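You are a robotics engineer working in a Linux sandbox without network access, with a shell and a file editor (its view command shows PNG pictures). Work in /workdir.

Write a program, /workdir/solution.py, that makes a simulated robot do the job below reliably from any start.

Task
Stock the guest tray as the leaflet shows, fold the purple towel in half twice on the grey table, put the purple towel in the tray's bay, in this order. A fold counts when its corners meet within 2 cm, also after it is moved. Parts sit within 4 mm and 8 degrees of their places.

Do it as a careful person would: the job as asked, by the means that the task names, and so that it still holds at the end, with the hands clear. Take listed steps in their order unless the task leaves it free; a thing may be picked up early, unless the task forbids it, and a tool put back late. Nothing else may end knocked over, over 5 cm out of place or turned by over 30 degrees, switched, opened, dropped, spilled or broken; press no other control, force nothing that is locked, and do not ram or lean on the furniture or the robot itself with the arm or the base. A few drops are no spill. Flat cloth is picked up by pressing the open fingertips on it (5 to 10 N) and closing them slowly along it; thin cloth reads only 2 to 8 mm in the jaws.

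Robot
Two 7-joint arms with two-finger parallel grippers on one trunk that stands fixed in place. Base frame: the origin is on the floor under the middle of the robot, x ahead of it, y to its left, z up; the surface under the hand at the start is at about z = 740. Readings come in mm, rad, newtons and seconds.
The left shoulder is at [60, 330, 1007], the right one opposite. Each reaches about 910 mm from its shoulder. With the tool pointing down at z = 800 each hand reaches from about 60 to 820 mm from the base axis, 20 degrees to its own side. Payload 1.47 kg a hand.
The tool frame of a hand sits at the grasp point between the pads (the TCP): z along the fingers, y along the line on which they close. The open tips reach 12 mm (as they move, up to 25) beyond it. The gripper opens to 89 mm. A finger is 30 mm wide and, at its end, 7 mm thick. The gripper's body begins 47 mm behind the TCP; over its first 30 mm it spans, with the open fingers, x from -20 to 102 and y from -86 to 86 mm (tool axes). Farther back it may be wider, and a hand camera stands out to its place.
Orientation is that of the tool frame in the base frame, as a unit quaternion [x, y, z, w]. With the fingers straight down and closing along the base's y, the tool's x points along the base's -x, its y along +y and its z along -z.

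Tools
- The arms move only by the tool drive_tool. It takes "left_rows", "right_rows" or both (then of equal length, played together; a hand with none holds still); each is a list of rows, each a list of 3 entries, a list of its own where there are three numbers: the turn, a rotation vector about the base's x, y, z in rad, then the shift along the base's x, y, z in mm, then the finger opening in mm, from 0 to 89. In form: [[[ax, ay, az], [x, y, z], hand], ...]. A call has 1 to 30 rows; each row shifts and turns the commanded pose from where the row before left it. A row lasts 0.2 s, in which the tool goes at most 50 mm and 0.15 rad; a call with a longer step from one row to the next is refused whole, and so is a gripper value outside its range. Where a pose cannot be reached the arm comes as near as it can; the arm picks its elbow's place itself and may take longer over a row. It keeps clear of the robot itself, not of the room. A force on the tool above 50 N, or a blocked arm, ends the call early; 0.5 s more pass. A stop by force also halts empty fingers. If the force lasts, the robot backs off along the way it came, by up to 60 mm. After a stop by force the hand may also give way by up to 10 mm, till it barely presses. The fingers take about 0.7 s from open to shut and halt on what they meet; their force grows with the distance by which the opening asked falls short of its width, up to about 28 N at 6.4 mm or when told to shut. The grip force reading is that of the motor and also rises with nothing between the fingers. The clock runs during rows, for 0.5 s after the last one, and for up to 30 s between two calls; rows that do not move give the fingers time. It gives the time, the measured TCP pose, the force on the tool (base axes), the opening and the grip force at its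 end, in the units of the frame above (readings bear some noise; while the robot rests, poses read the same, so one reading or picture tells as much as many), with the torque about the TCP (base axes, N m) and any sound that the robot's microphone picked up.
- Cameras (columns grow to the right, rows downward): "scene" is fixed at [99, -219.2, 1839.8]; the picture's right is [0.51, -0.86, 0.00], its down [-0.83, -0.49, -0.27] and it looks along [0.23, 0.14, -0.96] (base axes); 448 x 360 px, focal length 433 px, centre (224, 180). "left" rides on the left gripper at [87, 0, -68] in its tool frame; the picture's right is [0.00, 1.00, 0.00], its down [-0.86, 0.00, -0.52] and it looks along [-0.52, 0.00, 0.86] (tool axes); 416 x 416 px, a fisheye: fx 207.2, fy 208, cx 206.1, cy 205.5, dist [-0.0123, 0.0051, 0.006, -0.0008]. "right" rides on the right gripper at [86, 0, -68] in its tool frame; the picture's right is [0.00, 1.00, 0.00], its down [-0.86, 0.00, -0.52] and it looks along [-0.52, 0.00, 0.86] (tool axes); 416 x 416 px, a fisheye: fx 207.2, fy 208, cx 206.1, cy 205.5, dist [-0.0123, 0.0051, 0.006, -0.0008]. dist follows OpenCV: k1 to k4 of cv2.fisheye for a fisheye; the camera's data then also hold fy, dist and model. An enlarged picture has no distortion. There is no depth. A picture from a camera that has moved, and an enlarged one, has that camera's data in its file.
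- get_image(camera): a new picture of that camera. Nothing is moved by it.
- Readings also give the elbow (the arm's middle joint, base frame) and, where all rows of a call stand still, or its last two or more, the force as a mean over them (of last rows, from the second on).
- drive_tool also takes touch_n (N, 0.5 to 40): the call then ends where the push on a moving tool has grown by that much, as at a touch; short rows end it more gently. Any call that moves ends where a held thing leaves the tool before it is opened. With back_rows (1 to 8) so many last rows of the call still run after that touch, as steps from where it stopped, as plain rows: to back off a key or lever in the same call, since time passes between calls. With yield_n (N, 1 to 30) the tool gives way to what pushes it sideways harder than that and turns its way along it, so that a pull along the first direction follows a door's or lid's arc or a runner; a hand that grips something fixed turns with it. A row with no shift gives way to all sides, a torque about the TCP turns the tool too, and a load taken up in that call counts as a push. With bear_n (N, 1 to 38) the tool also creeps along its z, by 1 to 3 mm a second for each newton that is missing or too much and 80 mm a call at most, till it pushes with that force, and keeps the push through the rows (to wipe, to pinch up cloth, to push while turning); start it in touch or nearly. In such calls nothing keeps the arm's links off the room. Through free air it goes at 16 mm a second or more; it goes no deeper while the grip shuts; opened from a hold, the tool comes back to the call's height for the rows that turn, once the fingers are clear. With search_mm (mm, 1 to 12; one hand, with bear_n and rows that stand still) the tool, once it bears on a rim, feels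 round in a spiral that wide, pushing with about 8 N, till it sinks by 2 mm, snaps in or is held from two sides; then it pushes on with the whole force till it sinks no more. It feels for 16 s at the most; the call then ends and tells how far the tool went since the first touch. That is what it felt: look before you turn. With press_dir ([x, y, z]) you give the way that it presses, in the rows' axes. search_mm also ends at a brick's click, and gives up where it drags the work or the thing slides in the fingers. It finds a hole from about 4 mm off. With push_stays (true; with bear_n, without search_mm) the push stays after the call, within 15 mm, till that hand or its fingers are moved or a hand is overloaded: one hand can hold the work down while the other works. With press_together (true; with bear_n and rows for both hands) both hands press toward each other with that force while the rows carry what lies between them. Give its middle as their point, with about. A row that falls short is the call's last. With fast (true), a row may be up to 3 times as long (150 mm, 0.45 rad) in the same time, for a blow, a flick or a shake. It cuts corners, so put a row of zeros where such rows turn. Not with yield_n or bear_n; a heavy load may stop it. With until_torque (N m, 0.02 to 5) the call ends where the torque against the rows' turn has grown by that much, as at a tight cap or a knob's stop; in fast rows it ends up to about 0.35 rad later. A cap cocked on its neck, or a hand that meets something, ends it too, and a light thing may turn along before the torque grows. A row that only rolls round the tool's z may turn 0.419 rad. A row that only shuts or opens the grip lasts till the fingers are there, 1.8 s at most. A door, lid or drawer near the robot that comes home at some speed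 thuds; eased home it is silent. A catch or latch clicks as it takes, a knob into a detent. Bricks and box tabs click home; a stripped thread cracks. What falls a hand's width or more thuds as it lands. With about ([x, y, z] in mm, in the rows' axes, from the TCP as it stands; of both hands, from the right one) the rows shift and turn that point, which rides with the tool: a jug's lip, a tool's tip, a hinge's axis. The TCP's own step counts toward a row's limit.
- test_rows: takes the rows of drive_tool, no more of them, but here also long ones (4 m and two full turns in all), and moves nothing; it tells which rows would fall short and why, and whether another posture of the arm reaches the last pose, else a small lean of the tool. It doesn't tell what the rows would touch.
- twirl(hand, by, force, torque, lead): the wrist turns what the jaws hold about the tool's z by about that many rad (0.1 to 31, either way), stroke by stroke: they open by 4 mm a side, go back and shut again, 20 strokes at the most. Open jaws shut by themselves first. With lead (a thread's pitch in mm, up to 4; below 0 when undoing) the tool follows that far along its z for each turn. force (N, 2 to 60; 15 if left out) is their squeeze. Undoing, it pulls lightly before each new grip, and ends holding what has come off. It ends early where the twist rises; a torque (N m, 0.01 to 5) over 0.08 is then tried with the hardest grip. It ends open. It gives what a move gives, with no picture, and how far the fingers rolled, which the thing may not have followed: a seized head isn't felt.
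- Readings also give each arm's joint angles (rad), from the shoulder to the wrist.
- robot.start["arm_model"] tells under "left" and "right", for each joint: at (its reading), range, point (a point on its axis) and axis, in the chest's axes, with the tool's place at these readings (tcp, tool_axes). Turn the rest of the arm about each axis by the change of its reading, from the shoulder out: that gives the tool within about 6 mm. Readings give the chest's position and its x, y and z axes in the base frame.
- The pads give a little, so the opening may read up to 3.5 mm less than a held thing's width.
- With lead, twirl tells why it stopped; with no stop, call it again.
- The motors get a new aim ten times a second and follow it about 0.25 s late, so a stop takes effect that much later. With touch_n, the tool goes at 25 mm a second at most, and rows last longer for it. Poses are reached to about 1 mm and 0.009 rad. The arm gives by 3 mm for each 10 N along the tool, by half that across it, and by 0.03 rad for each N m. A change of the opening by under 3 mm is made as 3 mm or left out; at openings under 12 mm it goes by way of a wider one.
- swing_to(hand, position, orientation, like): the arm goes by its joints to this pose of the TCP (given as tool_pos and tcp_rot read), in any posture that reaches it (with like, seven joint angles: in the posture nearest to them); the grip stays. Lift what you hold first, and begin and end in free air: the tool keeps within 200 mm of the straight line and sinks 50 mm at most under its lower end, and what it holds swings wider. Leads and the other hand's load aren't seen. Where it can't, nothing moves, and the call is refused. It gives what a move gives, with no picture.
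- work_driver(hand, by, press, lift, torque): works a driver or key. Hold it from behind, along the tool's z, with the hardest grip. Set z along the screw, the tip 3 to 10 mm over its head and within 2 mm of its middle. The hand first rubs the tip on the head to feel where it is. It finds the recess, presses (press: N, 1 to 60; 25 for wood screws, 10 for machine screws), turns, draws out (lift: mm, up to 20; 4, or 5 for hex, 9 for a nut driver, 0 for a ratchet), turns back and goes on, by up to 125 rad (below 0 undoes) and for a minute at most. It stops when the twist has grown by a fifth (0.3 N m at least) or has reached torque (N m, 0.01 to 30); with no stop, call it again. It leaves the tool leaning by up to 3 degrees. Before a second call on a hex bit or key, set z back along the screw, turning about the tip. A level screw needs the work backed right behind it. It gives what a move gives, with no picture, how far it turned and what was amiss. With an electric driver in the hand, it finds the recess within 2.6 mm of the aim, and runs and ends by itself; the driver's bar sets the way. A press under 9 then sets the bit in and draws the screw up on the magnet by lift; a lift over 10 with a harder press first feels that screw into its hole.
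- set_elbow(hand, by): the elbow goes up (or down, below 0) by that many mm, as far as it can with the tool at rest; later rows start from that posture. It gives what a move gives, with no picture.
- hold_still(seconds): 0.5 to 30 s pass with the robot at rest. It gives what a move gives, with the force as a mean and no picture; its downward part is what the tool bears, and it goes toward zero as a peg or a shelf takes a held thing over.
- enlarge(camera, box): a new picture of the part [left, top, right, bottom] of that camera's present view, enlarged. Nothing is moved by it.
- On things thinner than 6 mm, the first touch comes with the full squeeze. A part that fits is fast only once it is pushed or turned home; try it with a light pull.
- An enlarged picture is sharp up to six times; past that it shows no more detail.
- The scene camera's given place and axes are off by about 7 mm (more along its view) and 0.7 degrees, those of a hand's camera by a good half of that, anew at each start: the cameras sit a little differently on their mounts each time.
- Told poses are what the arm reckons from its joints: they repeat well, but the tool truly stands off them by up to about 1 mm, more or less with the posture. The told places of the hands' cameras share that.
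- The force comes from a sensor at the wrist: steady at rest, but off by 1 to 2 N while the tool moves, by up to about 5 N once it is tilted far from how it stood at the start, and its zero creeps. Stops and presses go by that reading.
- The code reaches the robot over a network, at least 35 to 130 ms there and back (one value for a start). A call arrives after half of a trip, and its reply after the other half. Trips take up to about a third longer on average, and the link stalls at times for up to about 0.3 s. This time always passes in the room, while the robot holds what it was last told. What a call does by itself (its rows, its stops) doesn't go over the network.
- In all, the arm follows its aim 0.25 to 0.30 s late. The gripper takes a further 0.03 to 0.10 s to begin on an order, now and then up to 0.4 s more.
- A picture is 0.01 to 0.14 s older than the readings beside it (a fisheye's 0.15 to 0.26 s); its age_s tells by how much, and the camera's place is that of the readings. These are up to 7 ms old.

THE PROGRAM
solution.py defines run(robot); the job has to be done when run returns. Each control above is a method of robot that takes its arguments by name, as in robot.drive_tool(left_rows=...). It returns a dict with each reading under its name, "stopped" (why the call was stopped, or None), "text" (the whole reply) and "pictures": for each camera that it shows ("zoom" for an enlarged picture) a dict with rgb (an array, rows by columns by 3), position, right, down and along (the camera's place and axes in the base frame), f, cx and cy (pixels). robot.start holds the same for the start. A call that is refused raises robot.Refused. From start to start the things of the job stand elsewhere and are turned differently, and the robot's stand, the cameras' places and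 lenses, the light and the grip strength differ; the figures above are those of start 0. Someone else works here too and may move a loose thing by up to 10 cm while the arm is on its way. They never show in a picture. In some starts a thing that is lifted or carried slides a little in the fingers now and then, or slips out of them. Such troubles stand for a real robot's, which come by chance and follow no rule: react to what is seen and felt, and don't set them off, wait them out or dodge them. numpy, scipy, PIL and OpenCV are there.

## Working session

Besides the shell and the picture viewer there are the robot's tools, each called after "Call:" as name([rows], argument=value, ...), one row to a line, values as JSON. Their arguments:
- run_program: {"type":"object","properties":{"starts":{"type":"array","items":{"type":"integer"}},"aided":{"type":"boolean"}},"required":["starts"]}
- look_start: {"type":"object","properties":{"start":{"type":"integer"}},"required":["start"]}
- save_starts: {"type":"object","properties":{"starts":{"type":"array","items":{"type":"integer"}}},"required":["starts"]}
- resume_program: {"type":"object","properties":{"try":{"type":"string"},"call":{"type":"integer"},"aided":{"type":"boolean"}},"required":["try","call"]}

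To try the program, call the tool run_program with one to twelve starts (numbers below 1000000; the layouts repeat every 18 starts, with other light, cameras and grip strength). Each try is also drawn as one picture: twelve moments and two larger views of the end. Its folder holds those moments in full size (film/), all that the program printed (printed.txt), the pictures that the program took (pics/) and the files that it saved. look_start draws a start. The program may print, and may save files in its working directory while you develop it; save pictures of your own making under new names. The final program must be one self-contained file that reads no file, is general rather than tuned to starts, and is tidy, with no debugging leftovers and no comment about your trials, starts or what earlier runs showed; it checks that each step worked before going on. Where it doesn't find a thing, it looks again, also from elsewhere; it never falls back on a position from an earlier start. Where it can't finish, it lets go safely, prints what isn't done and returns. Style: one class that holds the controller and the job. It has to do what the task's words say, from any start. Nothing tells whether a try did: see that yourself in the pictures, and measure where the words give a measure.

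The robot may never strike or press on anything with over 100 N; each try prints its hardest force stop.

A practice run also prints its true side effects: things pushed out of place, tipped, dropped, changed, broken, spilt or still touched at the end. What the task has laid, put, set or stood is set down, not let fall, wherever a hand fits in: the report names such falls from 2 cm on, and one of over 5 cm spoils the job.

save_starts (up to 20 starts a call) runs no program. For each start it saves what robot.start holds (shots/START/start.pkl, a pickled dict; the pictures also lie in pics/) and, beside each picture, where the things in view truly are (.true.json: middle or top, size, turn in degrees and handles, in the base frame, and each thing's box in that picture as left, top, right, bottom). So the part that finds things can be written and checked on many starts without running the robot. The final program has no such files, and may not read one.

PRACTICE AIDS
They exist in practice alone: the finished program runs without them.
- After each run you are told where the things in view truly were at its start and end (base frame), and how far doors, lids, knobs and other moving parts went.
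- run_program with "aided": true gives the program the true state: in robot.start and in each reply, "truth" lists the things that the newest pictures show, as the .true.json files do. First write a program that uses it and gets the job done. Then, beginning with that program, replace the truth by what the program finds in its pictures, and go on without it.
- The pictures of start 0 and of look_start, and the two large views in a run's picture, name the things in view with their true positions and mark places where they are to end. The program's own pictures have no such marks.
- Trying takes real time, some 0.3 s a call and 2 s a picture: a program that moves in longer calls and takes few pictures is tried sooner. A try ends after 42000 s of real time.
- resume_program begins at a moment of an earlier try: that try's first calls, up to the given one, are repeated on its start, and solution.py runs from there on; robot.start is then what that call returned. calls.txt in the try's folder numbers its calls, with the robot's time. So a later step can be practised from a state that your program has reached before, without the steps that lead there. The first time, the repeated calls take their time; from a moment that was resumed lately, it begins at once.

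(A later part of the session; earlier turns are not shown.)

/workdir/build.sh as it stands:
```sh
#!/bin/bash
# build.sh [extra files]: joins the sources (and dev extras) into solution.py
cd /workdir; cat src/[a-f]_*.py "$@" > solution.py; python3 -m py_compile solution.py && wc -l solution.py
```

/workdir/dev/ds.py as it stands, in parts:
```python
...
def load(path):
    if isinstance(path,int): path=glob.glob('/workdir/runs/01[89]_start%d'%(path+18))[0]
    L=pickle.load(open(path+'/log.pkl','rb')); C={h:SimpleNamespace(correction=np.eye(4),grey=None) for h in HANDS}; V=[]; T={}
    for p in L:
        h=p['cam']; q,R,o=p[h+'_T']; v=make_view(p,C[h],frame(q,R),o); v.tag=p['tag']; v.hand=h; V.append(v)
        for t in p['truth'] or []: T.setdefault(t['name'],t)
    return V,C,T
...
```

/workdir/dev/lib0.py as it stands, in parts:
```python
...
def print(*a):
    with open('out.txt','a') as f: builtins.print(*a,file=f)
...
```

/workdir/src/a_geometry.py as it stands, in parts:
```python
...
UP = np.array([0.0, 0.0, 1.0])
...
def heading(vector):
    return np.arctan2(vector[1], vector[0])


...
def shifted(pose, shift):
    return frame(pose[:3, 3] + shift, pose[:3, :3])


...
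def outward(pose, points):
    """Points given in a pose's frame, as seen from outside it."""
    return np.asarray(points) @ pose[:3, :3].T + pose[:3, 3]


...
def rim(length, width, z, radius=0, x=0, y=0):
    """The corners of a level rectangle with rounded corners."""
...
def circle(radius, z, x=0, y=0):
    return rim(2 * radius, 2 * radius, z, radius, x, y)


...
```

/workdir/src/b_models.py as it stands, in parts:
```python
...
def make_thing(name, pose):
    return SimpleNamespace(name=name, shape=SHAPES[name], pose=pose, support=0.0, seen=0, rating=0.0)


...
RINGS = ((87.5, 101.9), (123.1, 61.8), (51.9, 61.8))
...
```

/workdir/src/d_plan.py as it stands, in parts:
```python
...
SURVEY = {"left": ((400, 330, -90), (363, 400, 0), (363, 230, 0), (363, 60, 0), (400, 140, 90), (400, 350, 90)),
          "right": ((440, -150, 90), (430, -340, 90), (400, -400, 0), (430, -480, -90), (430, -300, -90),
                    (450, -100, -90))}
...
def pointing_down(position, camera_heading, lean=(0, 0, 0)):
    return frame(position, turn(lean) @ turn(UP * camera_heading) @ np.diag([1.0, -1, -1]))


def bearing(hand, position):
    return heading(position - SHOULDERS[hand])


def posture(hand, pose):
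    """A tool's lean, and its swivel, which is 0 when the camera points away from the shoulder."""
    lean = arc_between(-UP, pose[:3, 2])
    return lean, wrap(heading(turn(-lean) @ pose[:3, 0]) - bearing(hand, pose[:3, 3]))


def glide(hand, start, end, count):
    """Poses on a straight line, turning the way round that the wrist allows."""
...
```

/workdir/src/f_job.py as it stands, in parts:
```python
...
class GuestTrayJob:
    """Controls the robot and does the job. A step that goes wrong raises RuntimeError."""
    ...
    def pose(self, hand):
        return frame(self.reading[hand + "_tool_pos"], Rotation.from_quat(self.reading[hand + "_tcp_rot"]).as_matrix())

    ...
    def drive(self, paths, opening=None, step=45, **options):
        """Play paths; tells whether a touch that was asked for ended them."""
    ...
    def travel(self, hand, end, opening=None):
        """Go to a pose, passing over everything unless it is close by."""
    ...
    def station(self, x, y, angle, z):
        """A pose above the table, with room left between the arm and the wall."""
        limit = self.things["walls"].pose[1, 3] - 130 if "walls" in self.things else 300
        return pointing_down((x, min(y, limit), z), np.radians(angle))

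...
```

```bash
cd /workdir && ls runs | tail -8; ls runs/021_start0; cut -c1-200 runs/021_start0/out.txt | head -150
```

```text
019_start34
019_start35
020_start0
020_start1
020_start2
021_start0
021_start1
021_start6
calls.txt
film
film.png
notes.pkl
out.txt
pics
printed.txt
solution.py
views.pkl
prepare  [t0 c0 cpu1]
 swing right [t0 c0 cpu1]
 swing left [t4 c1 cpu1]
    pic0 walls [500. 616. 740.] yaw 0 r0.00 
    pic12 walls [500. 612. 740.] yaw 0 r0.00 
    pic12 leaflet [ 612. -112.  740.] yaw 0 r0.00 err [-3.5 -1. ]
    pic12 towel [425.8  18.3 740. ] yaw -1 r0.96 size [347.8 244.2] err [[2, -7], [3, 1], [2, 1], [-3, -2]]
    pic12 dish [317.7 405.7 758. ] yaw 45 r0.55 err [ 0.7 -1.3  0. ] tilt 0/0 yaw 0.4
    pic12 rack [438.6 376.  753.5] yaw 68 r0.60 err [0.6 0.  0.5] tilt 0/0 yaw -0.5
    pic12 soap [296.8 316.7 762. ] yaw 174 r0.60 err [-0.2 -0.3  0. ] tilt 0/0 yaw -0.2
    pic12 yellow [390.2 156.9 790. ] yaw 14 r0.77 err [ 0.2 -0.1  0. ] tilt 0/0 yaw 0.0
    pic12 pink [328.7 194.5 790. ] yaw 3 r0.73 err [ 0.7 -0.5  0. ] tilt 0/0 yaw 0.0
    pic12 green [308.6 240.3 790. ] yaw -9 r0.78 err [ 0.6 -0.7  0. ] tilt 0/0 yaw 0.0
    pic12 mug [398.1 226.6 790. ] yaw 2 r0.69 err [ 0.1 -0.4  0. ] tilt 0/0 yaw 0.0
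    pic12 tray [ 434.8 -358.   740. ] yaw 82 r0.61 err [-0.2  0. ] tilt 0/0 yaw 0.0
    pic12 board [356.6 293.6 740. ] yaw 87 r0.49 err [1.6 4.6] tilt 0/0 yaw -0.5
   cam left [-0.   1.1  2. ] [ 3.2 -1.1 -3.2]
   cam right [-3.   1.7 -3.7] [-1.7 -3.5 -2.3]
stock dish [t26 c21 cpu40]
   plan dish left [390.  30. 753.] cost 4.0 w56/72 lean/swivel [0.  0.5 0.  0.5]
 pick  [t61 c23 cpu42]
    pic13 dish [317.7 405.5 758. ] yaw 46 r0.74 err [ 0.7 -1.5  0. ] tilt 0/0 yaw 0.6
     touch False [-0.2 -0.7  0.6] [-2.6  1.1 -0.7] F [0.1, -0.3, -0.2]
    grip 46 -> 56.0 26N [317.7 404.7 779.6] F [0.3, -0.3, 0.0]
 put False [t72 c29 cpu43]
    pic14 dish [390.6  28.9 772.6] yaw -14 r0.71 err [ 0.6 -0.1 -0.4] tilt 1/1 yaw -0.3
    hold change [1.4 0.6 0.3] [-0.4 -0.  -0.5]
     servo False [-0.2 -0.   0.2] [-5.4 -5.7  3.8] F [0.3, -0.4, -0.3]
     servo False [ 0.1 -0.2  0.1] [ 1.4 -0.5 -6.4] F [0.4, -0.1, -0.6]
      stop: stopped in row 10 (left hand): the force on the tool changed by as muc
     touch True [ 0.9 -0.1  6.7] [ 3.4 -0.8  3.8] F [0.5, 0.1, 1.2]
    grip 64 -> 64.4 0N [389.2  31.1 774.5] F [-0.1, -0.1, 0.0]
    grip 89 -> 88.8 0N [389.1  30.2 834.5] F [0.4, -0.2, 0.0]
    pic15 dish [391.3  29.8 754.3] yaw -15 r0.79 err [ 0.3 -0.2  0.3] tilt 0/0 yaw -0.2
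    misfit [343.1  13.7  82.8] False
   plan dish right direct cost 0.5 w56/72 lean/swivel [ 0.  -1.1  0.  -1.8]
 pick  [t94 c41 cpu46]
    pic16 dish [391.   29.3 754.3] yaw -15 r0.78 err [-0.  -0.7  0.3] tilt 0/0 yaw -0.3
     touch False [-0.2  0.   0.3] [ 2.4  3.8 -6.4] F [0.1, -0.1, 0.2]
    grip 46 -> 56.0 26N [390.9  29.3 775.9] F [0.2, -0.1, 0.5]
 put True [t106 c47 cpu47]
    pic17 dish [ 531.8 -283.5  787.3] yaw -97 r0.58 err [-0.2 -0.5  0.3] tilt 2/1 yaw -0.4
    pic18 tray [ 434.  -358.2  740. ] yaw 82 r0.76 err [-1.  -0.2] tilt 0/0 yaw 0.0
    hold change [0.7 0.2 1. ] [ 0.1  1.4 -0.2]
     servo False [-0.  -0.6  0.1] [ 0.9 -2.9 -5.1] F [0.1, -0.2, -0.6]
      stop: stopped in row 9 (right hand): the force on the tool changed by as muc
     touch True [0.3 0.  2.2] [-10.2   0.8  -5.1] F [0.0, -0.3, 0.6]
    grip 64 -> 64.0 0N [ 531.4 -282.9  790.1] F [-0.1, -0.4, 0.3]
    grip 89 -> 88.8 0N [ 531.1 -283.5  850.2] F [0.0, -0.2, 0.3]
    pic19 dish [ 531.4 -283.4  768.2] yaw -98 r0.63 err [-0.6 -0.4  0.2] tilt 2/0 yaw -0.3
    misfit [0.4 0.2 2.3] True
stock rack [t120 c57 cpu47]
   plan rack left [390.   45.  748.5] cost 4.0 w70/86 lean/swivel [ 0.  -0.5  0.  -0.6]
 pick  [t126 c59 cpu49]
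    pic20 rack [438.4 376.  753.5] yaw 69 r0.60 err [0.4 0.  0.5] tilt 0/0 yaw -0.5
     touch False [-0.7  0.2 -0.7] [-0.4 -2.   4.4] F [0.3, 0.1, 0.0]
    grip 60 -> 70.0 27N [438.6 376.7 770.8] F [-0.4, 0.1, 0.3]
 put False [t138 c65 cpu49]
    pic21 rack [390.6  44.  768.8] yaw 15 r0.47 err [ 0.6 -1.  -0.2] tilt 5/0 yaw 0.1
    hold change [ 1.2  0.1 -0.2] [-0.1 -4.9 -0.3]
     servo False [ 0.1 -0.   0.2] [ 1.  -0.6 -0.2] F [0.5, 0.2, -0.2]
      stop: stopped in row 10 (left hand): the force on the tool changed by as muc
     touch True [ 0.4 -1.   7.1] [ 1.  -0.6 -0.2] F [0.0, -0.6, 1.7]
    grip 78 -> 78.4 0N [389.1  47.7 766.7] F [-0.2, -0.4, -0.3]
    grip 89 -> 88.8 0N [388.5  49.1 826.4] F [0.1, -0.1, -0.6]
    pic22 rack [390.1  45.2 750.2] yaw 15 r0.71 err [ 1.1 -0.8  0.2] tilt 3/0 yaw 0.5
    misfit [357.7  16.3  66.6] False
   plan rack right direct cost 0.4 w44/60 lean/swivel [ 0.1 -0.6  0.   1.3]
 pick  [t159 c76 cpu53]
    pic23 rack [390.1  46.  749.9] yaw 15 r0.72 err [ 1.1 -0.  -0.1] tilt 0/0 yaw 0.2
     touch False [0.2 0.7 0.5] [-4.9  3.  -1.2] F [0.0, -0.4, 0.3]
    grip 34 -> 44.0 26N [390.3  46.6 773.3] F [0.1, -0.3, 0.6]
 put True [t171 c82 cpu54]
    pic24 rack [ 531.5 -283.5  799.4] yaw 82 r0.56 err [0.5 1.5 0.4] tilt 1/1 yaw -0.2
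    pic25 tray [ 434.8 -357.2  740. ] yaw 82 r0.81 err [-0.2  0.8] tilt 0/0 yaw 0.3
    hold change [-0.   0.3  0.1] [-0.   0.3  0.1]
     servo False [ 0.1  0.  -0. ] [-1.1  2.3  0.7] F [0.3, -0.1, 0.2]
     touch False [ 0.3  0.2 -0.5] [-1.1  2.3  0.7] F [0.2, -0.5, 0.1]
    grip 52 -> 52.4 0N [ 531.7 -281.6  802. ] F [0.1, -0.1, 0.4]
    grip 89 -> 88.8 0N [ 531.5 -280.8  862. ] F [0.3, -0.3, 0.2]
    pic26 rack [ 531.4 -282.9  766.6] yaw 82 r0.75 err [ 0.4  0.1 -0.4] tilt 1/0 yaw 0.0
    misfit [0.9 0.1 0.7] True
stock soap [t184 c92 cpu54]
   plan soap right direct cost 2.8 w62/78 lean/swivel [ 0.2  0.2  0.2 -0.2]
 pick  [t184 c93 cpu57]
    pic27 soap [296.4 317.7 763.3] yaw 174 r0.74 err [-0.6  0.7  1.3] tilt 1/0 yaw 0.0
     touch False [ 0.8 -0.3  0.2] [ 6.3  1.1 -4. ] F [-0.2, -0.2, 0.5]
    grip 52 -> 62.0 26N [297.  316.  783.5] F [-0.1, -0.3, 0.5]
 put True [t198 c99 cpu57]
    pic28 soap [ 532.2 -281.2  803.5] yaw 82 r0.70 err [ 0.2 -0.2  1.5] tilt 2/1 yaw -0.6
    pic29 tray [ 433.5 -357.5  740. ] yaw 82 r0.42 err [-1.5  0.5] tilt 0/0 yaw 0.1
    hold change [0.7 0.2 0.1] [-0.3  2.2  0.2]
     servo False [-0.3  0.  -0.3] [ 3.5 -0.6 -1.7] F [0.0, -0.2, -0.3]
      stop: stopped in row 9 (right hand): the force on the tool changed by as muc
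     touch True [ 1.2 -0.5  5.2] [ 5.4 -0.7  0.5] F [-0.1, -0.2, 1.1]
     servo False [-1.   0.4 -0.5] [-8.5  4.4  1.4] F [0.4, -0.3, -0.2]
    pic30 soap [ 530.3 -282.8  803.9] yaw 82 r0.67 err [1.3 0.2 0.9] tilt 1/2 yaw 0.0
    pic31 tray [ 433.4 -357.4  740. ] yaw 82 r0.57 err [-1.6  0.6] tilt 0/0 yaw 0.1
    hold change [0.1 0.  0. ] [-0.1  0.7 -0. ]
     servo False [0.3 0.  0.3] [ 2.8 -1.2 -1.2] F [0.0, -0.1, -0.2]
      stop: stopped in row 8 (right hand): the force on the tool changed by as muc
     touch True [1.2 0.4 5.3] [ 4.4 -7.3 -1.1] F [0.0, -0.4, 0.9]
     servo False [-0.9 -0.7  0. ] [-4.5  9.3 -1.8] F [0.0, -0.1, -0.3]
    pic32 soap [ 529.7 -282.5  803.5] yaw 83 r0.68 err [ 0.7 -0.5  1.5] tilt 0/3 yaw -0.5
    pic33 tray [ 433.6 -357.6  740. ] yaw 82 r0.60 err [-1.4  0.4] tilt 0/0 yaw 0.2
    hold change [-0.5  0.2  0. ] [ 0.  -0.6 -0.2]
     servo False [-0.2  1.  -0.3] [-2.4 -2.8 -0.5] F [0.1, -0.4, -0.2]
     servo False [ 0.8 -0.5  1.1] [ 6.   0.6 -1.8] F [0.0, -0.2, -0.2]
     servo False [-0.1 -0.2 -0.7] [-5.8  5.6 -0.7] F [0.1, -0.4, -0.1]
      stop: stopped in row 9 (right hand): the force on the tool changed by as muc
     touch True [-0.4 -0.7  5.2] [-0.4 -2.9 -0.3] F [0.3, 0.0, 1.4]
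     servo False [-0.3  0.4 -0.3] [-2.1 -0.8 -2.5] F [0.0, -0.5, -0.1]
    pic34 soap [ 531.  -282.7  804.1] yaw 82 r0.69 err [ 1.  -0.7  1.1] tilt 0/3 yaw 0.0
    pic35 tray [ 433.5 -357.6  740. ] yaw 82 r0.59 err [-1.5  0.4] tilt 0/0 yaw 0.1
    hold change [ 0.8 -0.1 -0.1] [-0.   0.2  0.1]
     servo False [0.3 0.4 0.2] [-0.9 -0.3  5.3] F [0.2, -0.1, -0.2]
      stop: stopped in row 8 (right hand): the force on the tool changed by as muc
     touch True [1.2 0.3 5.3] [ 2.8 -4.5  5.6] F [0.0, 0.0, 0.6]
     servo False [-0.7  0.5 -0.5] [-3.9  4.  -3. ] F [0.2, -0.1, -0.3]
    pic36 soap [ 530.  -283.6  804.5] yaw 82 r0.68 err [ 1.  -0.6  1.5] tilt 0/3 yaw -0.1
    pic37 tray [ 433.6 -357.7  740. ] yaw 82 r0.62 err [-1.4  0.3] tilt 0/0 yaw 0.1
    hold change [-0.3  0.1  0.3] [ 0.  -0.  -0.1]
     servo False [-0.   0.4 -0.1] [ 0.9 -2.3  5. ] F [0.1, -0.1, -0.1]
      stop: stopped in row 9 (right hand): the force on the tool changed by as muc
     touch True [ 0.6 -0.1  5. ] [ 3.5 -4.6 -5. ] F [0.2, -0.4, 1.1]
     servo False [-0.7  1.2 -0.5] [-0.7  3.8  4.8] F [0.2, 0.0, -0.5]
    pic38 soap [ 530.  -282.9  804.5] yaw 82 r0.70 err [1.  0.1 1.5] tilt 0/3 yaw -0.2
    pic39 tray [ 433.6 -357.3  740. ] yaw 82 r0.60 err [-1.4  0.7] tilt 0/0 yaw 0.2
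    hold change [-0.1 -0.  -0.3] [-0.2  0.1  0. ]
     servo False [ 0.7 -0.4  0.5] [-3.5  2.6  2.8] F [0.2, 0.0, -0.2]
     servo False [-0.7 -0.5 -0.3] [ 0.  -3.6  3.1] F [0.3, -0.1, 0.0]
     servo False [ 0.4  0.1 -0.4] [-4.9  2.8 -5.3] F [0.2, 0.0, -0.1]
      stop: stopped in row 8 (right hand): the force on the tool changed by as muc
     touch True [0.7 0.4 5.3] [ 0.  -3.6  3.1] F [0.2, -0.2, 1.1]
     servo False [-0.2  0.6 -0.1] [ 0.9  4.3 -0.9] F [0.5, -0.1, -0.3]
 put False [t245 c145 cpu60]
    pic40 soap [389.6  44.3 776.2] yaw 120 r0.61 err [0.6 0.3 1.2] tilt 2/3 yaw 0.0
    hold change [-0.5  0.2  0.2] [-0.3 -1.5  0. ]
     servo False [ 0.6 -0.1  0.4] [-3.  -0.1 -1.1] F [0.2, 0.0, 0.0]
     servo False [-1.   0.1  0.2] [-3.  -0.1 -1.1] F [0.2, -0.1, 0.1]
     servo False [ 0.4 -0.2 -0.1] [ 4.3  3.9 -2.3] F [0.3, 0.0, 0.0]
      stop: stopped in row 10 (right hand): the force on the tool changed by as mu
     touch True [0.7 0.4 8.1] [ 3.  -6.7 -2.9] F [0.6, -0.1, 1.8]
    grip 70 -> 70.0 0N [389.   44.8 778.5] F [0.4, -0.2, 0.4]
    grip 89 -> 88.8 0N [385.7  42.  837.6] F [0.4, 0.1, 0.5]
    pic41 soap [390.3  45.7 759. ] yaw 120 r0.80 err [ 0.3 -0.3  1. ] tilt 1/0 yaw -0.2
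    misfit [356.6  25.   37.7] False
   plan soap right direct cost 0.0 w62/78 lean/swivel [ 0.  -0.3  0.  -0.2]
 pick  [t260 c157 cpu64]
    pic42 soap [390.6  45.8 758.9] yaw 120 r0.79 err [ 0.6 -0.2  0.9] tilt 0/0 yaw 0.0
```

```bash
cd /workdir && cat mont.py; cat dev/t4.py dev/t2.py; cat runs/021_start0/printed.txt | head -30; head -30 runs/021_start0/calls.txt | cut -c1-250
```

```text
import sys,cv2,numpy as np
def mont(files,out,cols,scale=1.0,labels=None):
    ims=[cv2.imread(f) if isinstance(f,str) else f for f in files]
    ims=[cv2.resize(i,None,fx=scale,fy=scale,interpolation=cv2.INTER_CUBIC if scale>1 else cv2.INTER_AREA) for i in ims]
    h=max(i.shape[0] for i in ims);w=max(i.shape[1] for i in ims)
    rows=(len(ims)+cols-1)//cols
    M=np.zeros((rows*h,cols*w,3),np.uint8)
    for k,i in enumerate(ims):
        r,c=divmod(k,cols);M[r*h:r*h+i.shape[0],c*w:c*w+i.shape[1]]=i
        if labels: cv2.putText(M,str(labels[k]),(c*w+4,r*h+16),0,0.5,(0,255,255),1)
    cv2.imwrite(out,M)
if __name__=='__main__':
    import os
    mont(sys.argv[4:],sys.argv[1],int(sys.argv[2]),float(sys.argv[3]),[os.path.basename(f)[:-4] for f in sys.argv[4:]])
exec(open('/workdir/dev/ds.py').read())
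exec(open('/workdir/src/f_job.py').read())
for n in map(int,sys.argv[1:]):
    W={k:make_thing(k,p) for k,p in pickle.load(open('/workdir/dev/world%d.pkl'%n,'rb')).items()}
    import json
    T={}
    for c in ('scene','left','right'):
        for t in json.load(open(f'/workdir/shots/{n}/pics/000_{c}.true.json'))['things']: T.setdefault(t['name'],t)
    if 'guest tray leaflet' in T: c=T['guest tray leaflet']['centre']; W['leaflet'].pose=frame([c[0]-96,c[1],740])
    J=GuestTrayJob(SimpleNamespace(start={},Refused=KeyError)); J.things=W; J.use=lambda h:0; J.can_do=lambda *a:True
    J.seats={k:frame(v) for k,v in {**SEATS,'pink':(*RINGS[0],48),'yellow':(*RINGS[1],48),'green':(*RINGS[2],48)}.items()}
    s='%2d'%n; t0=time.time()
    for k in PARTS:
        s+=' | '+k
        for i in range(3):
            p=J.plan(k,True)
            if not p: s+=' NONE'; break
            W[k].pose=p.goal; s+=' %s%.1f'%(p.hand[0],p.cost)+('' if p.direct else '@%d,%d,%d'%(*p.goal[:2,3],p.goal[2,3]-740-W[k].shape.half[2]))
            if p.direct: break
        W[k].pose=J.seat(k)
    print(s,'t%.0f'%(time.time()-t0),flush=True)
exec(open('/workdir/dev/ds.py').read())
cv2.setNumThreads(1)
for n in map(int,sys.argv[1:]):
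    V,C,T=loadc(n); W=[v for v in V if v.tag=='L']; F={}; A=[v for v in V if v.fisheye is not None]
    F['tray']=find('tray',[v for v in V if v.tag=='over'],TRAY_ZONE,[]); F['leaflet']=l=find_leaflet(A,F["tray"]); t=find_towel(A,6)
    s='%2d leaf %s %.0f towel %s %.2f err %.0f'%(n,(l.pose[:2,3]-T['guest tray leaflet']['centre'][:2]+[96.5,0]).round(),np.degrees(heading(l.pose[:3,0])),t.size.round(),t.rating,np.abs(t.corners-T['purple towel']['own_corners'])[:,:2].max())
    for k in (*ROUND,'soap','dish','rack','board'): F[k]=find(k,W,PARTS_ZONE,list(F.values()),[F['tray']])
    F['towel']=t
    fit([F[k] for k in (*ROUND,'soap','rack')],W,list(F.values()),(2,1.5,1),camera=C['left'])
    for k in PARTS: F[k]=refit_resting(k,F[k].pose,W,list(F.values()))
    pickle.dump({k:v.pose for k,v in F.items()},open('/workdir/dev/world%d.pkl'%n,'wb'))
    for k in PARTS:
        tt=T[NAMES[k]]; s+=' %s %.0f,%.0f,%.0f'%(k[:2],np.linalg.norm(F[k].pose[:2,3]-tt['centre'][:2]),F[k].pose[2,3]-tt['centre'][2],np.degrees(np.arccos(min(1,F[k].pose[2,2])))-tt['tilt'])
    print(s,flush=True)
1 3.5 s swing_to
2 5.6 s swing_to
3 5.7 s get_image
4 9.3 s drive_tool
5 9.4 s get_image
6 9.6 s get_image
7 12.9 s drive_tool
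8 13.1 s get_image
9 13.2 s get_image
10 16.6 s drive_tool
11 16.7 s get_image
12 16.9 s get_image
13 20.2 s drive_tool
14 20.4 s get_image
15 20.6 s get_image
16 23.9 s drive_tool
17 24.1 s get_image
18 24.2 s get_image
19 26.5 s drive_tool
20 26.6 s get_image
21 26.8 s get_image
22 61.3 s drive_tool
23 61.5 s test_rows
24 65.3 s drive_tool
25 65.4 s enlarge
26 66.8 s drive_tool
27 69.7 s drive_tool
28 71.2 s drive_tool
29 72.5 s drive_tool
30 73.1 s test_rows
```

View /workdir/runs/021_start0/film.png

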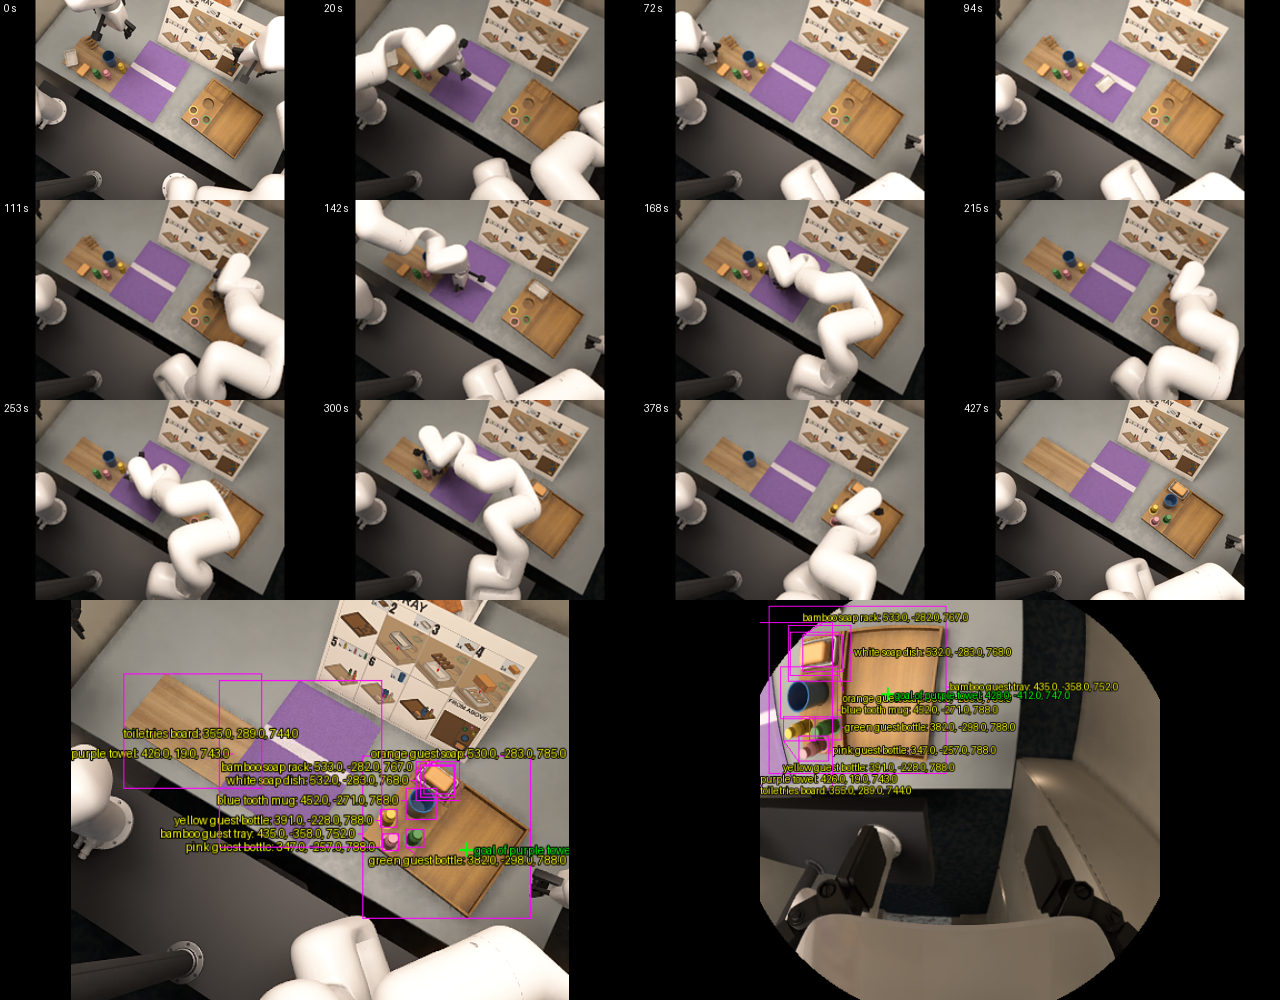

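```bash
cd /workdir && cut -c1-180 runs/021_start1/out.txt | tail -60; python3 - <<'E'
import pickle
s=pickle.load(open('/workdir/shots/0/start.pkl','rb'))
import pprint
pprint.pprint(s['arm_model']['left'],width=170)
E
```

```text
prepare  [t0 c0 cpu1]
 swing right [t0 c0 cpu1]
 swing left [t4 c1 cpu1]
    pic0 walls [500. 516. 740.] yaw 0 r0.00 
    pic12 walls [500. 516. 740.] yaw 0 r0.00 
    pic12 leaflet [ 672. -168.  740.] yaw -4 r0.00 err [8.5 2. ]
    pic12 towel [ 493.9 -100.9  740. ] yaw -1 r0.97 size [351.5 247.2] err [[3, -2], [1, 1], [4, 0], [7, 0]]
    pic12 dish [352.7 349.4 758. ] yaw 50 r0.60 err [-1.3  0.4  0. ] tilt 0/0 yaw 0.4
    pic12 rack [444.2 246.3 753.5] yaw 87 r0.55 err [0.2 0.3 0.5] tilt 0/0 yaw 0.2
    pic12 soap [374.  218.5 762. ] yaw -3 r0.66 err [-1.  -0.5  0. ] tilt 0/0 yaw -0.3
    pic12 yellow [479.3 401.  754. ] yaw 177 r0.66 err [-0.7 -0.  -0. ] tilt 90/90 yaw 0.0
    pic12 pink [358.3  67.  790. ] yaw 2 r0.59 err [-0.7  1.   0. ] tilt 0/0 yaw 0.0
    pic12 green [318.4 113.8 790. ] yaw -11 r0.66 err [-0.6 -0.2  0. ] tilt 0/0 yaw 0.0
    pic12 mug [399.7 135.8 790. ] yaw 3 r0.58 err [-1.3  0.8  0. ] tilt 0/0 yaw 0.0
    pic12 tray [ 473.  -525.8  740. ] yaw 17 r0.67 err [0.  0.2] tilt 0/0 yaw -0.1
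    pic12 board [393.9 213.7 740. ] yaw 87 r0.75 err [-1.1 -0.3] tilt 0/0 yaw 0.1
   cam left [ 2.1 -2.2 -1.1] [0.1 0.  1.4]
   cam right [ 1.4 -4.9 -5.1] [ 3.9  0.1 -4. ]
stock dish [t28 c21 cpu40]
   plan dish left [405. -45. 753.] cost 4.0 w56/72 lean/swivel [0.  0.8 0.  0.8]
 pick  [t63 c23 cpu42]
    pic13 dish [353.  349.3 758. ] yaw 50 r0.72 err [-1.   0.3  0. ] tilt 0/0 yaw 0.4
     touch False [ 0.5  0.3 -0. ] [-3.5  2.8  0.3] F [0.0, 0.0, 0.0]
    grip 46 -> 55.9 21N [353.6 349.6 779.3] F [-0.5, 0.0, 1.2]
 put False [t73 c29 cpu42]
    pic14 dish [404.4 -44.1 772.6] yaw 0 r0.57 err [-0.6 -0.1 -0.4] tilt 1/0 yaw 0.2
    hold change [-0.6 -0.6  0.5] [ 0.   0.9 -0.4]
     servo False [-0.5 -0.3 -0.5] [-3.6 -2.3  3.5] F [0.0, -0.1, -0.6]
     servo False [ 0.6 -0.   0.5] [ 6.3 -0.3 -4.6] F [0.0, 0.2, -0.6]
     servo False [ 0.5  1.2 -0.1] [-3.6  5.7  3.5] F [-0.3, 0.2, -0.2]
      stop: stopped in row 10 (left hand): the force on the tool changed by as muc
     touch True [ 0.2 -0.   6.5] [-3.6 -2.3  3.5] F [-0.3, 0.4, 1.6]
    grip 64 -> 64.5 0N [406.2 -45.6 774.9] F [0.1, -0.1, 0.2]
    grip 89 -> 88.9 0N [406.2 -45.8 834.4] F [0.0, 0.1, 0.1]
    pic15 dish [405.3 -44.9 754.3] yaw -0 r0.81 err [-0.7  1.1  0.3] tilt 0/0 yaw -0.0
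    misfit [565.6  13.7  17. ] False
      stop: stopped in row 8 (left hand): the arm was blocked (forearm on somethin
  !! TROUBLE RuntimeError('stopped in row 8 (left hand): the arm was blocked (forearm on something outside); the commanded pose is now the measured one')
let_go left [t94 c41 cpu46]
      stop: stopped in row 3 (left hand): the arm was blocked (forearm on somethin
let_go right [t97 c43 cpu46]
END t98 calls 44 pics 16 cpu 46 left bulges 521 470
{'at': [0.69691, -0.2344, -0.23614, 1.99875, -0.05585, 1.37165, -2.66442],
 'axis': [[0.0, 0.0, -1.0],
          [0.6419, 0.7668, 0.0],
          [0.1781, -0.1491, -0.9727],
          [0.4497, 0.8915, -0.0543],
          [-0.8702, 0.451, 0.1982],
          [0.4602, 0.8878, 0.0004],
          [0.0002, -0.0006, 1.0]],
 'point': [[60.0, 330.0, 0.0], [60.0, 330.0, 0.0], [7.8, 373.7, 285.0], [53.8, 351.2, 296.8], [367.4, 193.5, 304.8], [367.4, 193.5, 304.8], [434.9, 158.6, 207.8]],
 'range': [[-3.05433, 3.05433], [-2.02458, 2.05949], [-3.05433, 3.05433], [-0.05236, 3.15905], [-3.05433, 3.05433], [-1.65806, 3.10669], [-3.05433, 3.05433]],
 'slides': [False, False, False, False, False, False, False],
 'tcp': [434.9, 158.7, 58.0],
 'tool_axes': [[-1.0, 0.001, 0.0002], [0.001, 1.0, 0.0006], [-0.0002, 0.0006, -1.0]]}
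```

```bash
cd /workdir && cat > dev/t6.py <<'E'
exec(open('/workdir/dev/ds.py').read())
import json
for n in range(18):
    W={k:make_thing(k,p) for k,p in pickle.load(open('/workdir/dev/world%d.pkl'%n,'rb')).items()}
    T={}
    for c in ('scene','left','right'):
        for t in json.load(open(f'/workdir/shots/{n}/pics/000_{c}.true.json'))['things']: T.setdefault(t['name'],t)
    c=np.array(T['purple towel']['own_corners'])
    b=outward(W['board'].pose,rim(300,170,0)); t=outward(W['tray'].pose,rim(290,250,0))
    tall=np.r_[outward(W['tray'].pose,np.concatenate([circle(14,0,*r) for r in RINGS]+[circle(29,0,87.5,-5.4)]))]
    print('%2d towel x %.0f..%.0f y %.0f..%.0f zmax %.0f| board min y %.0f yaw %.0f | tray max y %.0f yaw %.0f at %s x %.0f..%.0f tall %.0f | gap %.0f tallgap %.0f leaf %s %.0f'%(n,c[:,0].min(),c[:,0].max(),c[:,1].min(),c[:,1].max(),T['purple towel']['top_z'],b[:,1].min(),np.degrees(heading(W['board'].pose[:3,0])),t[:,1].max(),np.degrees(heading(W['tray'].pose[:3,0])),W['tray'].pose[:2,3].round(),t[:,0].min(),t[:,0].max(),tall[:,1].max(),b[:,1].min()-t[:,1].max(),b[:,1].min()-tall[:,1].max(),W['leaflet'].pose[:2,3],np.degrees(heading(W['leaflet'].pose[:3,0]))))
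E
OMP_NUM_THREADS=1 python3 dev/t6.py
cat > dev/e12.py <<'E'


def log(*a):
    with open('out.txt','a') as f: print(*a,file=f)
np.set_printoptions(precision=2,suppress=True,linewidth=200)
def run(robot):
    j=GuestTrayJob(robot)
    def say(t): log(t,j.pose('left')[:3,3].round(),'elbow',j.reading['left_elbow'],np.array(j.reading['left_joint angles']),j.reading['clock'])
    j.swing("right", pointing_down((400, -480, 1000), 0))
    for q1,q3 in ((-0.4,0.35),(-0.8,0.8)):
        def swing(pose):
            sw=posture('left',pose)[1]
            like=[-bearing('left',pose[:3,3])+q1,-0.4,q3,2.3,0.15,1.2,sw]
            j.reading=robot.swing_to(hand='left',position=pose[:3,3].tolist(),like=like,orientation=Rotation.from_matrix(pose[:3,:3]).as_quat().tolist()); say('swing')
        swing(pointing_down((400, 290, 1000), -np.pi / 2))
        for s in SURVEY['left']:
            e=j.station(*s,935); j.drive({'left':glide('left',j.pose('left'),e,3)+[e]}); say('survey')
        for k in range(2):
            for p,a in (((352,349,900),40),((405,-45,900),0),((300,386,1040),60)):
                j.travel('left',pointing_down(p,np.radians(a))); say('travel')
        swing(j.pose('left'))
        j.drive({'left':[j.pose('left')]*15}); say('still')
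        for k in range(3):
            j.drive({'left':[shifted(j.pose('left'),UP*-60),j.pose('left')]},step=10); say('updown')
E
./build.sh dev/e12.py
```

```text
 0 towel x 248..603 y -106..148 zmax 755| board min y 141 yaw 88 | tray max y -198 yaw 82 at [ 436. -359.] x 292..580 tall -215 | gap 339 tallgap 355 leaf [ 616. -108.] -2
 1 towel x 315..666 y -226..28 zmax 756| board min y 61 yaw 87 | tray max y -367 yaw 16 at [ 472. -528.] x 298..646 tall -392 | gap 428 tallgap 453 leaf [ 520. -188.] -2
 2 towel x 235..584 y -212..36 zmax 746| board min y 83 yaw 89 | tray max y -249 yaw -180 at [ 415. -374.] x 270..560 tall -340 | gap 332 tallgap 423 leaf [620. -96.] 0
 3 towel x 267..614 y -70..184 zmax 757| board min y 177 yaw 96 | tray max y -213 yaw 61 at [ 411. -400.] x 232..590 tall -248 | gap 390 tallgap 425 leaf [616. -20.] -2
 4 towel x 216..596 y -149..164 zmax 756| board min y 128 yaw 89 | tray max y -208 yaw -95 at [ 457. -363.] x 320..593 tall -406 | gap 336 tallgap 534 leaf [ 616. -120.] 0
 5 towel x 326..667 y -131..116 zmax 762| board min y 161 yaw 91 | tray max y -244 yaw -174 at [ 489. -384.] x 331..647 tall -360 | gap 405 tallgap 521 leaf [684. -16.] -8
 6 towel x 283..649 y -286..-15 zmax 746| board min y 10 yaw 90 | tray max y -316 yaw -86 at [ 458. -470.] x 322..593 tall -503 | gap 326 tallgap 513 leaf [ 664. -220.] 0
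 7 towel x 212..599 y -120..184 zmax 757| board min y 157 yaw 90 | tray max y -241 yaw 83 at [ 424. -399.] x 283..565 tall -256 | gap 397 tallgap 413 leaf [616. -68.] 0
 8 towel x 325..668 y -129..119 zmax 761| board min y 160 yaw 90 | tray max y -164 yaw 112 at [ 471. -345.] x 301..640 tall -233 | gap 325 tallgap 393 leaf [676. -64.] -6
 9 towel x 286..659 y -142..145 zmax 755| board min y 110 yaw 90 | tray max y -273 yaw -167 at [ 474. -427.] x 305..643 tall -412 | gap 383 tallgap 522 leaf [664. -84.] -2
10 towel x 257..613 y -162..100 zmax 761| board min y 111 yaw 90 | tray max y -262 yaw 74 at [ 416. -435.] x 257..576 tall -286 | gap 373 tallgap 397 leaf [ 600. -176.] -2
11 towel x 276..618 y -172..80 zmax 765| board min y 102 yaw 94 | tray max y -273 yaw 92 at [ 434. -422.] x 305..564 tall -288 | gap 376 tallgap 390 leaf [ 620. -120.] -4
12 towel x 266..612 y -173..75 zmax 750| board min y 91 yaw 88 | tray max y -237 yaw -85 at [ 410. -392.] x 272..547 tall -425 | gap 328 tallgap 516 leaf [ 560. -148.] 20
13 towel x 276..618 y -75..173 zmax 763| board min y 209 yaw 93 | tray max y -163 yaw 96 at [ 397. -320.] x 257..536 tall -191 | gap 372 tallgap 400 leaf [620. -20.] -2
14 towel x 259..616 y -163..98 zmax 753| board min y 109 yaw 91 | tray max y -174 yaw -104 at [ 431. -345.] x 275..587 tall -396 | gap 283 tallgap 505 leaf [616. -96.] -2
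15 towel x 268..614 y -113..140 zmax 777| board min y 224 yaw 88 | tray max y -68 yaw -104 at [ 407. -238.] x 251..563 tall -289 | gap 291 tallgap 513 leaf [620. -20.] -2
16 towel x 265..617 y -162..96 zmax 758| board min y 107 yaw 90 | tray max y -216 yaw 116 at [ 413. -401.] x 236..589 tall -292 | gap 323 tallgap 399 leaf [ 616. -120.] -2
17 towel x 314..661 y -211..38 zmax 752| board min y 125 yaw 102 | tray max y -320 yaw 6 at [ 461. -460.] x 304..618 tall -335 | gap 445 tallgap 460 leaf [ 664. -120.] -2
1256 solution.py
```

Call:
run_program(starts=[0])

```text
start 0: the program ran to its end; ended at 112 s after 37 calls; force stops 0; side effects: none; picture: runs/022_start0/film.png
truly, at the start (base frame, mm): bamboo guest tray middle [435.0, -358.0, 752.0], turned 82.0 degrees; white soap dish middle [317.0, 407.0, 758.0], turned -135.0 degrees; bamboo soap rack middle [438.0, 376.0, 753.0], turned -111.0 degrees; orange guest soap middle [297.0, 317.0, 762.0], turned -6.0 degrees; blue tooth mug middle [398.0, 227.0, 790.0], turned -92.0 degrees; green guest bottle middle [308.0, 241.0, 790.0], turned -2.0 degrees; pink guest bottle middle [328.0, 195.0, 790.0], turned 175.0 degrees; yellow guest bottle middle [390.0, 157.0, 790.0], turned -2.0 degrees; purple towel middle [426.0, 20.0, 743.0], its own corners [[256.0, 148.0, 754.0], [248.0, -98.0, 743.0], [592.0, -106.0, 743.0], [603.0, 136.0, 744.0]], 100% lying open; grey table top [645.0, -20.0, 740.0], turned -90.0 degrees; tray's bay top [428.0, -412.0, 747.0], turned 82.0 degrees; guest tray leaflet middle [712.0, -111.0, 873.0], turned -90.0 degrees; toiletries board middle [355.0, 289.0, 744.0], turned -92.0 degrees
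truly, at the end (base frame, mm): bamboo guest tray middle [435.0, -358.0, 752.0], turned 82.0 degrees; white soap dish middle [317.0, 407.0, 758.0], turned -135.0 degrees; bamboo soap rack middle [438.0, 376.0, 753.0], turned -111.0 degrees; orange guest soap middle [297.0, 317.0, 762.0], turned -6.0 degrees; blue tooth mug middle [398.0, 227.0, 790.0], turned -92.0 degrees; green guest bottle middle [308.0, 241.0, 790.0], turned -2.0 degrees; pink guest bottle middle [328.0, 195.0, 790.0], turned 175.0 degrees; yellow guest bottle middle [390.0, 157.0, 790.0], turned -2.0 degrees; purple towel middle [426.0, 20.0, 743.0], its own corners [[256.0, 148.0, 754.0], [248.0, -98.0, 743.0], [592.0, -106.0, 743.0], [603.0, 136.0, 744.0]], 100% lying open; grey table top [645.0, -20.0, 740.0], turned -90.0 degrees; tray's bay top [428.0, -412.0, 747.0], turned 82.0 degrees; toiletries board middle [355.0, 289.0, 744.0], turned -92.0 degrees
```

```bash
cd /workdir; cat runs/022_start0/out.txt
```

```text
swing [ 400.  290. 1000.] elbow [-23.0, 297.0, 1291.0] [-0.21 -0.47  0.28  2.38  0.13  1.23 -1.57] 6.0
survey [400. 300. 936.] elbow [-9.0, 300.9, 1295.0] [-0.21 -0.42  0.28  2.53  0.13  1.02 -1.6 ] 7.5
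survey [363. 300. 935.] elbow [-49.9, 242.0, 1269.0] [-0.48 -0.64  0.53  2.63  0.34  1.1  -0.2 ] 10.8
survey [362. 230. 935.] elbow [-51.8, 243.1, 1269.0] [-0.43 -0.63  0.67  2.57  0.42  1.12 -0.04] 12.2
survey [364.  59. 935.] elbow [-2.9, 247.1, 1286.1] [-0.46 -0.41  1.1   2.31  0.41  1.06  0.4 ] 14.5
survey [399. 140. 935.] elbow [-20.0, 176.1, 1249.0] [-0.81 -0.68  1.16  2.34  0.67  1.2   1.54] 17.8
survey [400. 300. 935.] elbow [-3.1, 187.9, 1260.8] [-0.89 -0.65  0.88  2.5   0.53  1.15  1.21] 19.9
travel [352. 349. 900.] elbow [-32.2, 219.0, 1267.0] [-0.68 -0.64  0.6   2.72  0.41  1.01  0.3 ] 23.4
travel [406. -45. 899.] elbow [68.9, 182.0, 1265.0] [-1.31 -0.42  2.03  1.97  0.44  1.02  0.52] 27.0
travel [ 300.  385. 1041.] elbow [-78.0, 195.0, 1234.1] [-0.69 -0.87  0.3   2.48  0.23  1.51  0.53] 31.6
travel [352. 349. 900.] elbow [-35.0, 239.9, 1274.1] [-0.57 -0.61  0.49  2.73  0.33  0.99  0.36] 34.1
travel [405. -45. 901.] elbow [195.0, 300.9, 1271.0] [-0.12  0.37  1.04  1.98 -0.38  1.    1.09] 37.6
travel [ 301.  386. 1040.] elbow [-83.1, 203.9, 1236.0] [-0.65 -0.86  0.28  2.49  0.21  1.5   0.57] 42.1
swing [ 300.  386. 1040.] elbow [-113.1, 282.9, 1245.1] [-0.26 -0.82  0.02  2.5   0.02  1.46  0.81] 43.4
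still [ 300.  386. 1040.] elbow [-113.1, 282.9, 1245.1] [-0.26 -0.82  0.02  2.5   0.02  1.46  0.81] 47.1
updown [ 301.  386. 1040.] elbow [-111.8, 281.9, 1245.1] [-0.26 -0.82  0.02  2.5   0.02  1.46  0.81] 50.5
updown [ 301.  386. 1040.] elbow [-111.8, 281.9, 1245.1] [-0.27 -0.82  0.03  2.5   0.02  1.46  0.8 ] 54.0
updown [ 300.  385. 1040.] elbow [-112.1, 281.1, 1245.1] [-0.27 -0.82  0.03  2.5   0.02  1.46  0.8 ] 57.5
swing [ 400.  290. 1000.] elbow [-24.0, 251.0, 1280.8] [-0.52 -0.54  0.53  2.37  0.27  1.25 -1.71] 61.2
survey [400. 300. 934.] elbow [-7.9, 261.1, 1288.2] [-0.5  -0.47  0.55  2.52  0.28  1.05 -1.73] 62.7
survey [362. 300. 935.] elbow [-42.2, 177.1, 1242.1] [-0.78 -0.78  0.77  2.61  0.55  1.21 -0.39] 66.0
survey [363. 230. 935.] elbow [-54.1, 177.9, 1236.1] [-0.71 -0.8   0.89  2.55  0.63  1.24 -0.23] 67.5
survey [363.  60. 935.] elbow [-45.9, 166.1, 1231.9] [-0.74 -0.76  1.25  2.27  0.75  1.26  0.13] 69.5
survey [401. 141. 935.] elbow [-24.2, 100.8, 1176.9] [-1.02 -1.02  1.2   2.3   0.93  1.45  1.33] 72.8
survey [400. 300. 935.] elbow [19.2, 110.8, 1203.9] [-1.18 -0.93  1.05  2.47  0.79  1.35  0.98] 74.8
travel [352. 348. 900.] elbow [-13.9, 149.0, 1231.0] [-0.98 -0.82  0.86  2.7   0.66  1.15  0.09] 78.4
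travel [405. -44. 900.] elbow [22.1, 125.1, 1219.0] [-1.13 -0.73  1.72  1.94  0.79  1.2   0.28] 81.8
travel [ 300.  386. 1040.] elbow [-45.1, 145.3, 1215.1] [-0.95 -0.95  0.45  2.48  0.36  1.57  0.37] 86.3
travel [352. 350. 900.] elbow [-22.0, 185.1, 1253.0] [-0.84 -0.72  0.75  2.71  0.53  1.07  0.19] 88.8
travel [405. -45. 901.] elbow [46.0, 155.0, 1248.2] [-1.2  -0.56  1.86  1.96  0.61  1.1   0.4 ] 92.3
travel [ 300.  386. 1039.] elbow [-64.0, 171.1, 1226.0] [-0.81 -0.91  0.38  2.48  0.29  1.53  0.46] 96.8
swing [ 300.  386. 1040.] elbow [-71.0, 183.1, 1230.3] [-0.75 -0.89  0.34  2.49  0.26  1.51  0.5 ] 97.7
still [ 300.  386. 1039.] elbow [-70.9, 182.0, 1229.9] [-0.75 -0.89  0.34  2.49  0.26  1.51  0.5 ] 101.4
updown [ 300.  386. 1039.] elbow [-73.2, 186.1, 1230.8] [-0.74 -0.89  0.33  2.49  0.25  1.51  0.51] 104.9
updown [ 300.  386. 1039.] elbow [-74.0, 185.9, 1230.9] [-0.73 -0.89  0.33  2.49  0.25  1.51  0.51] 108.3
updown [ 300.  386. 1040.] elbow [-74.0, 187.0, 1231.0] [-0.73 -0.89  0.33  2.49  0.25  1.51  0.52] 111.8
```

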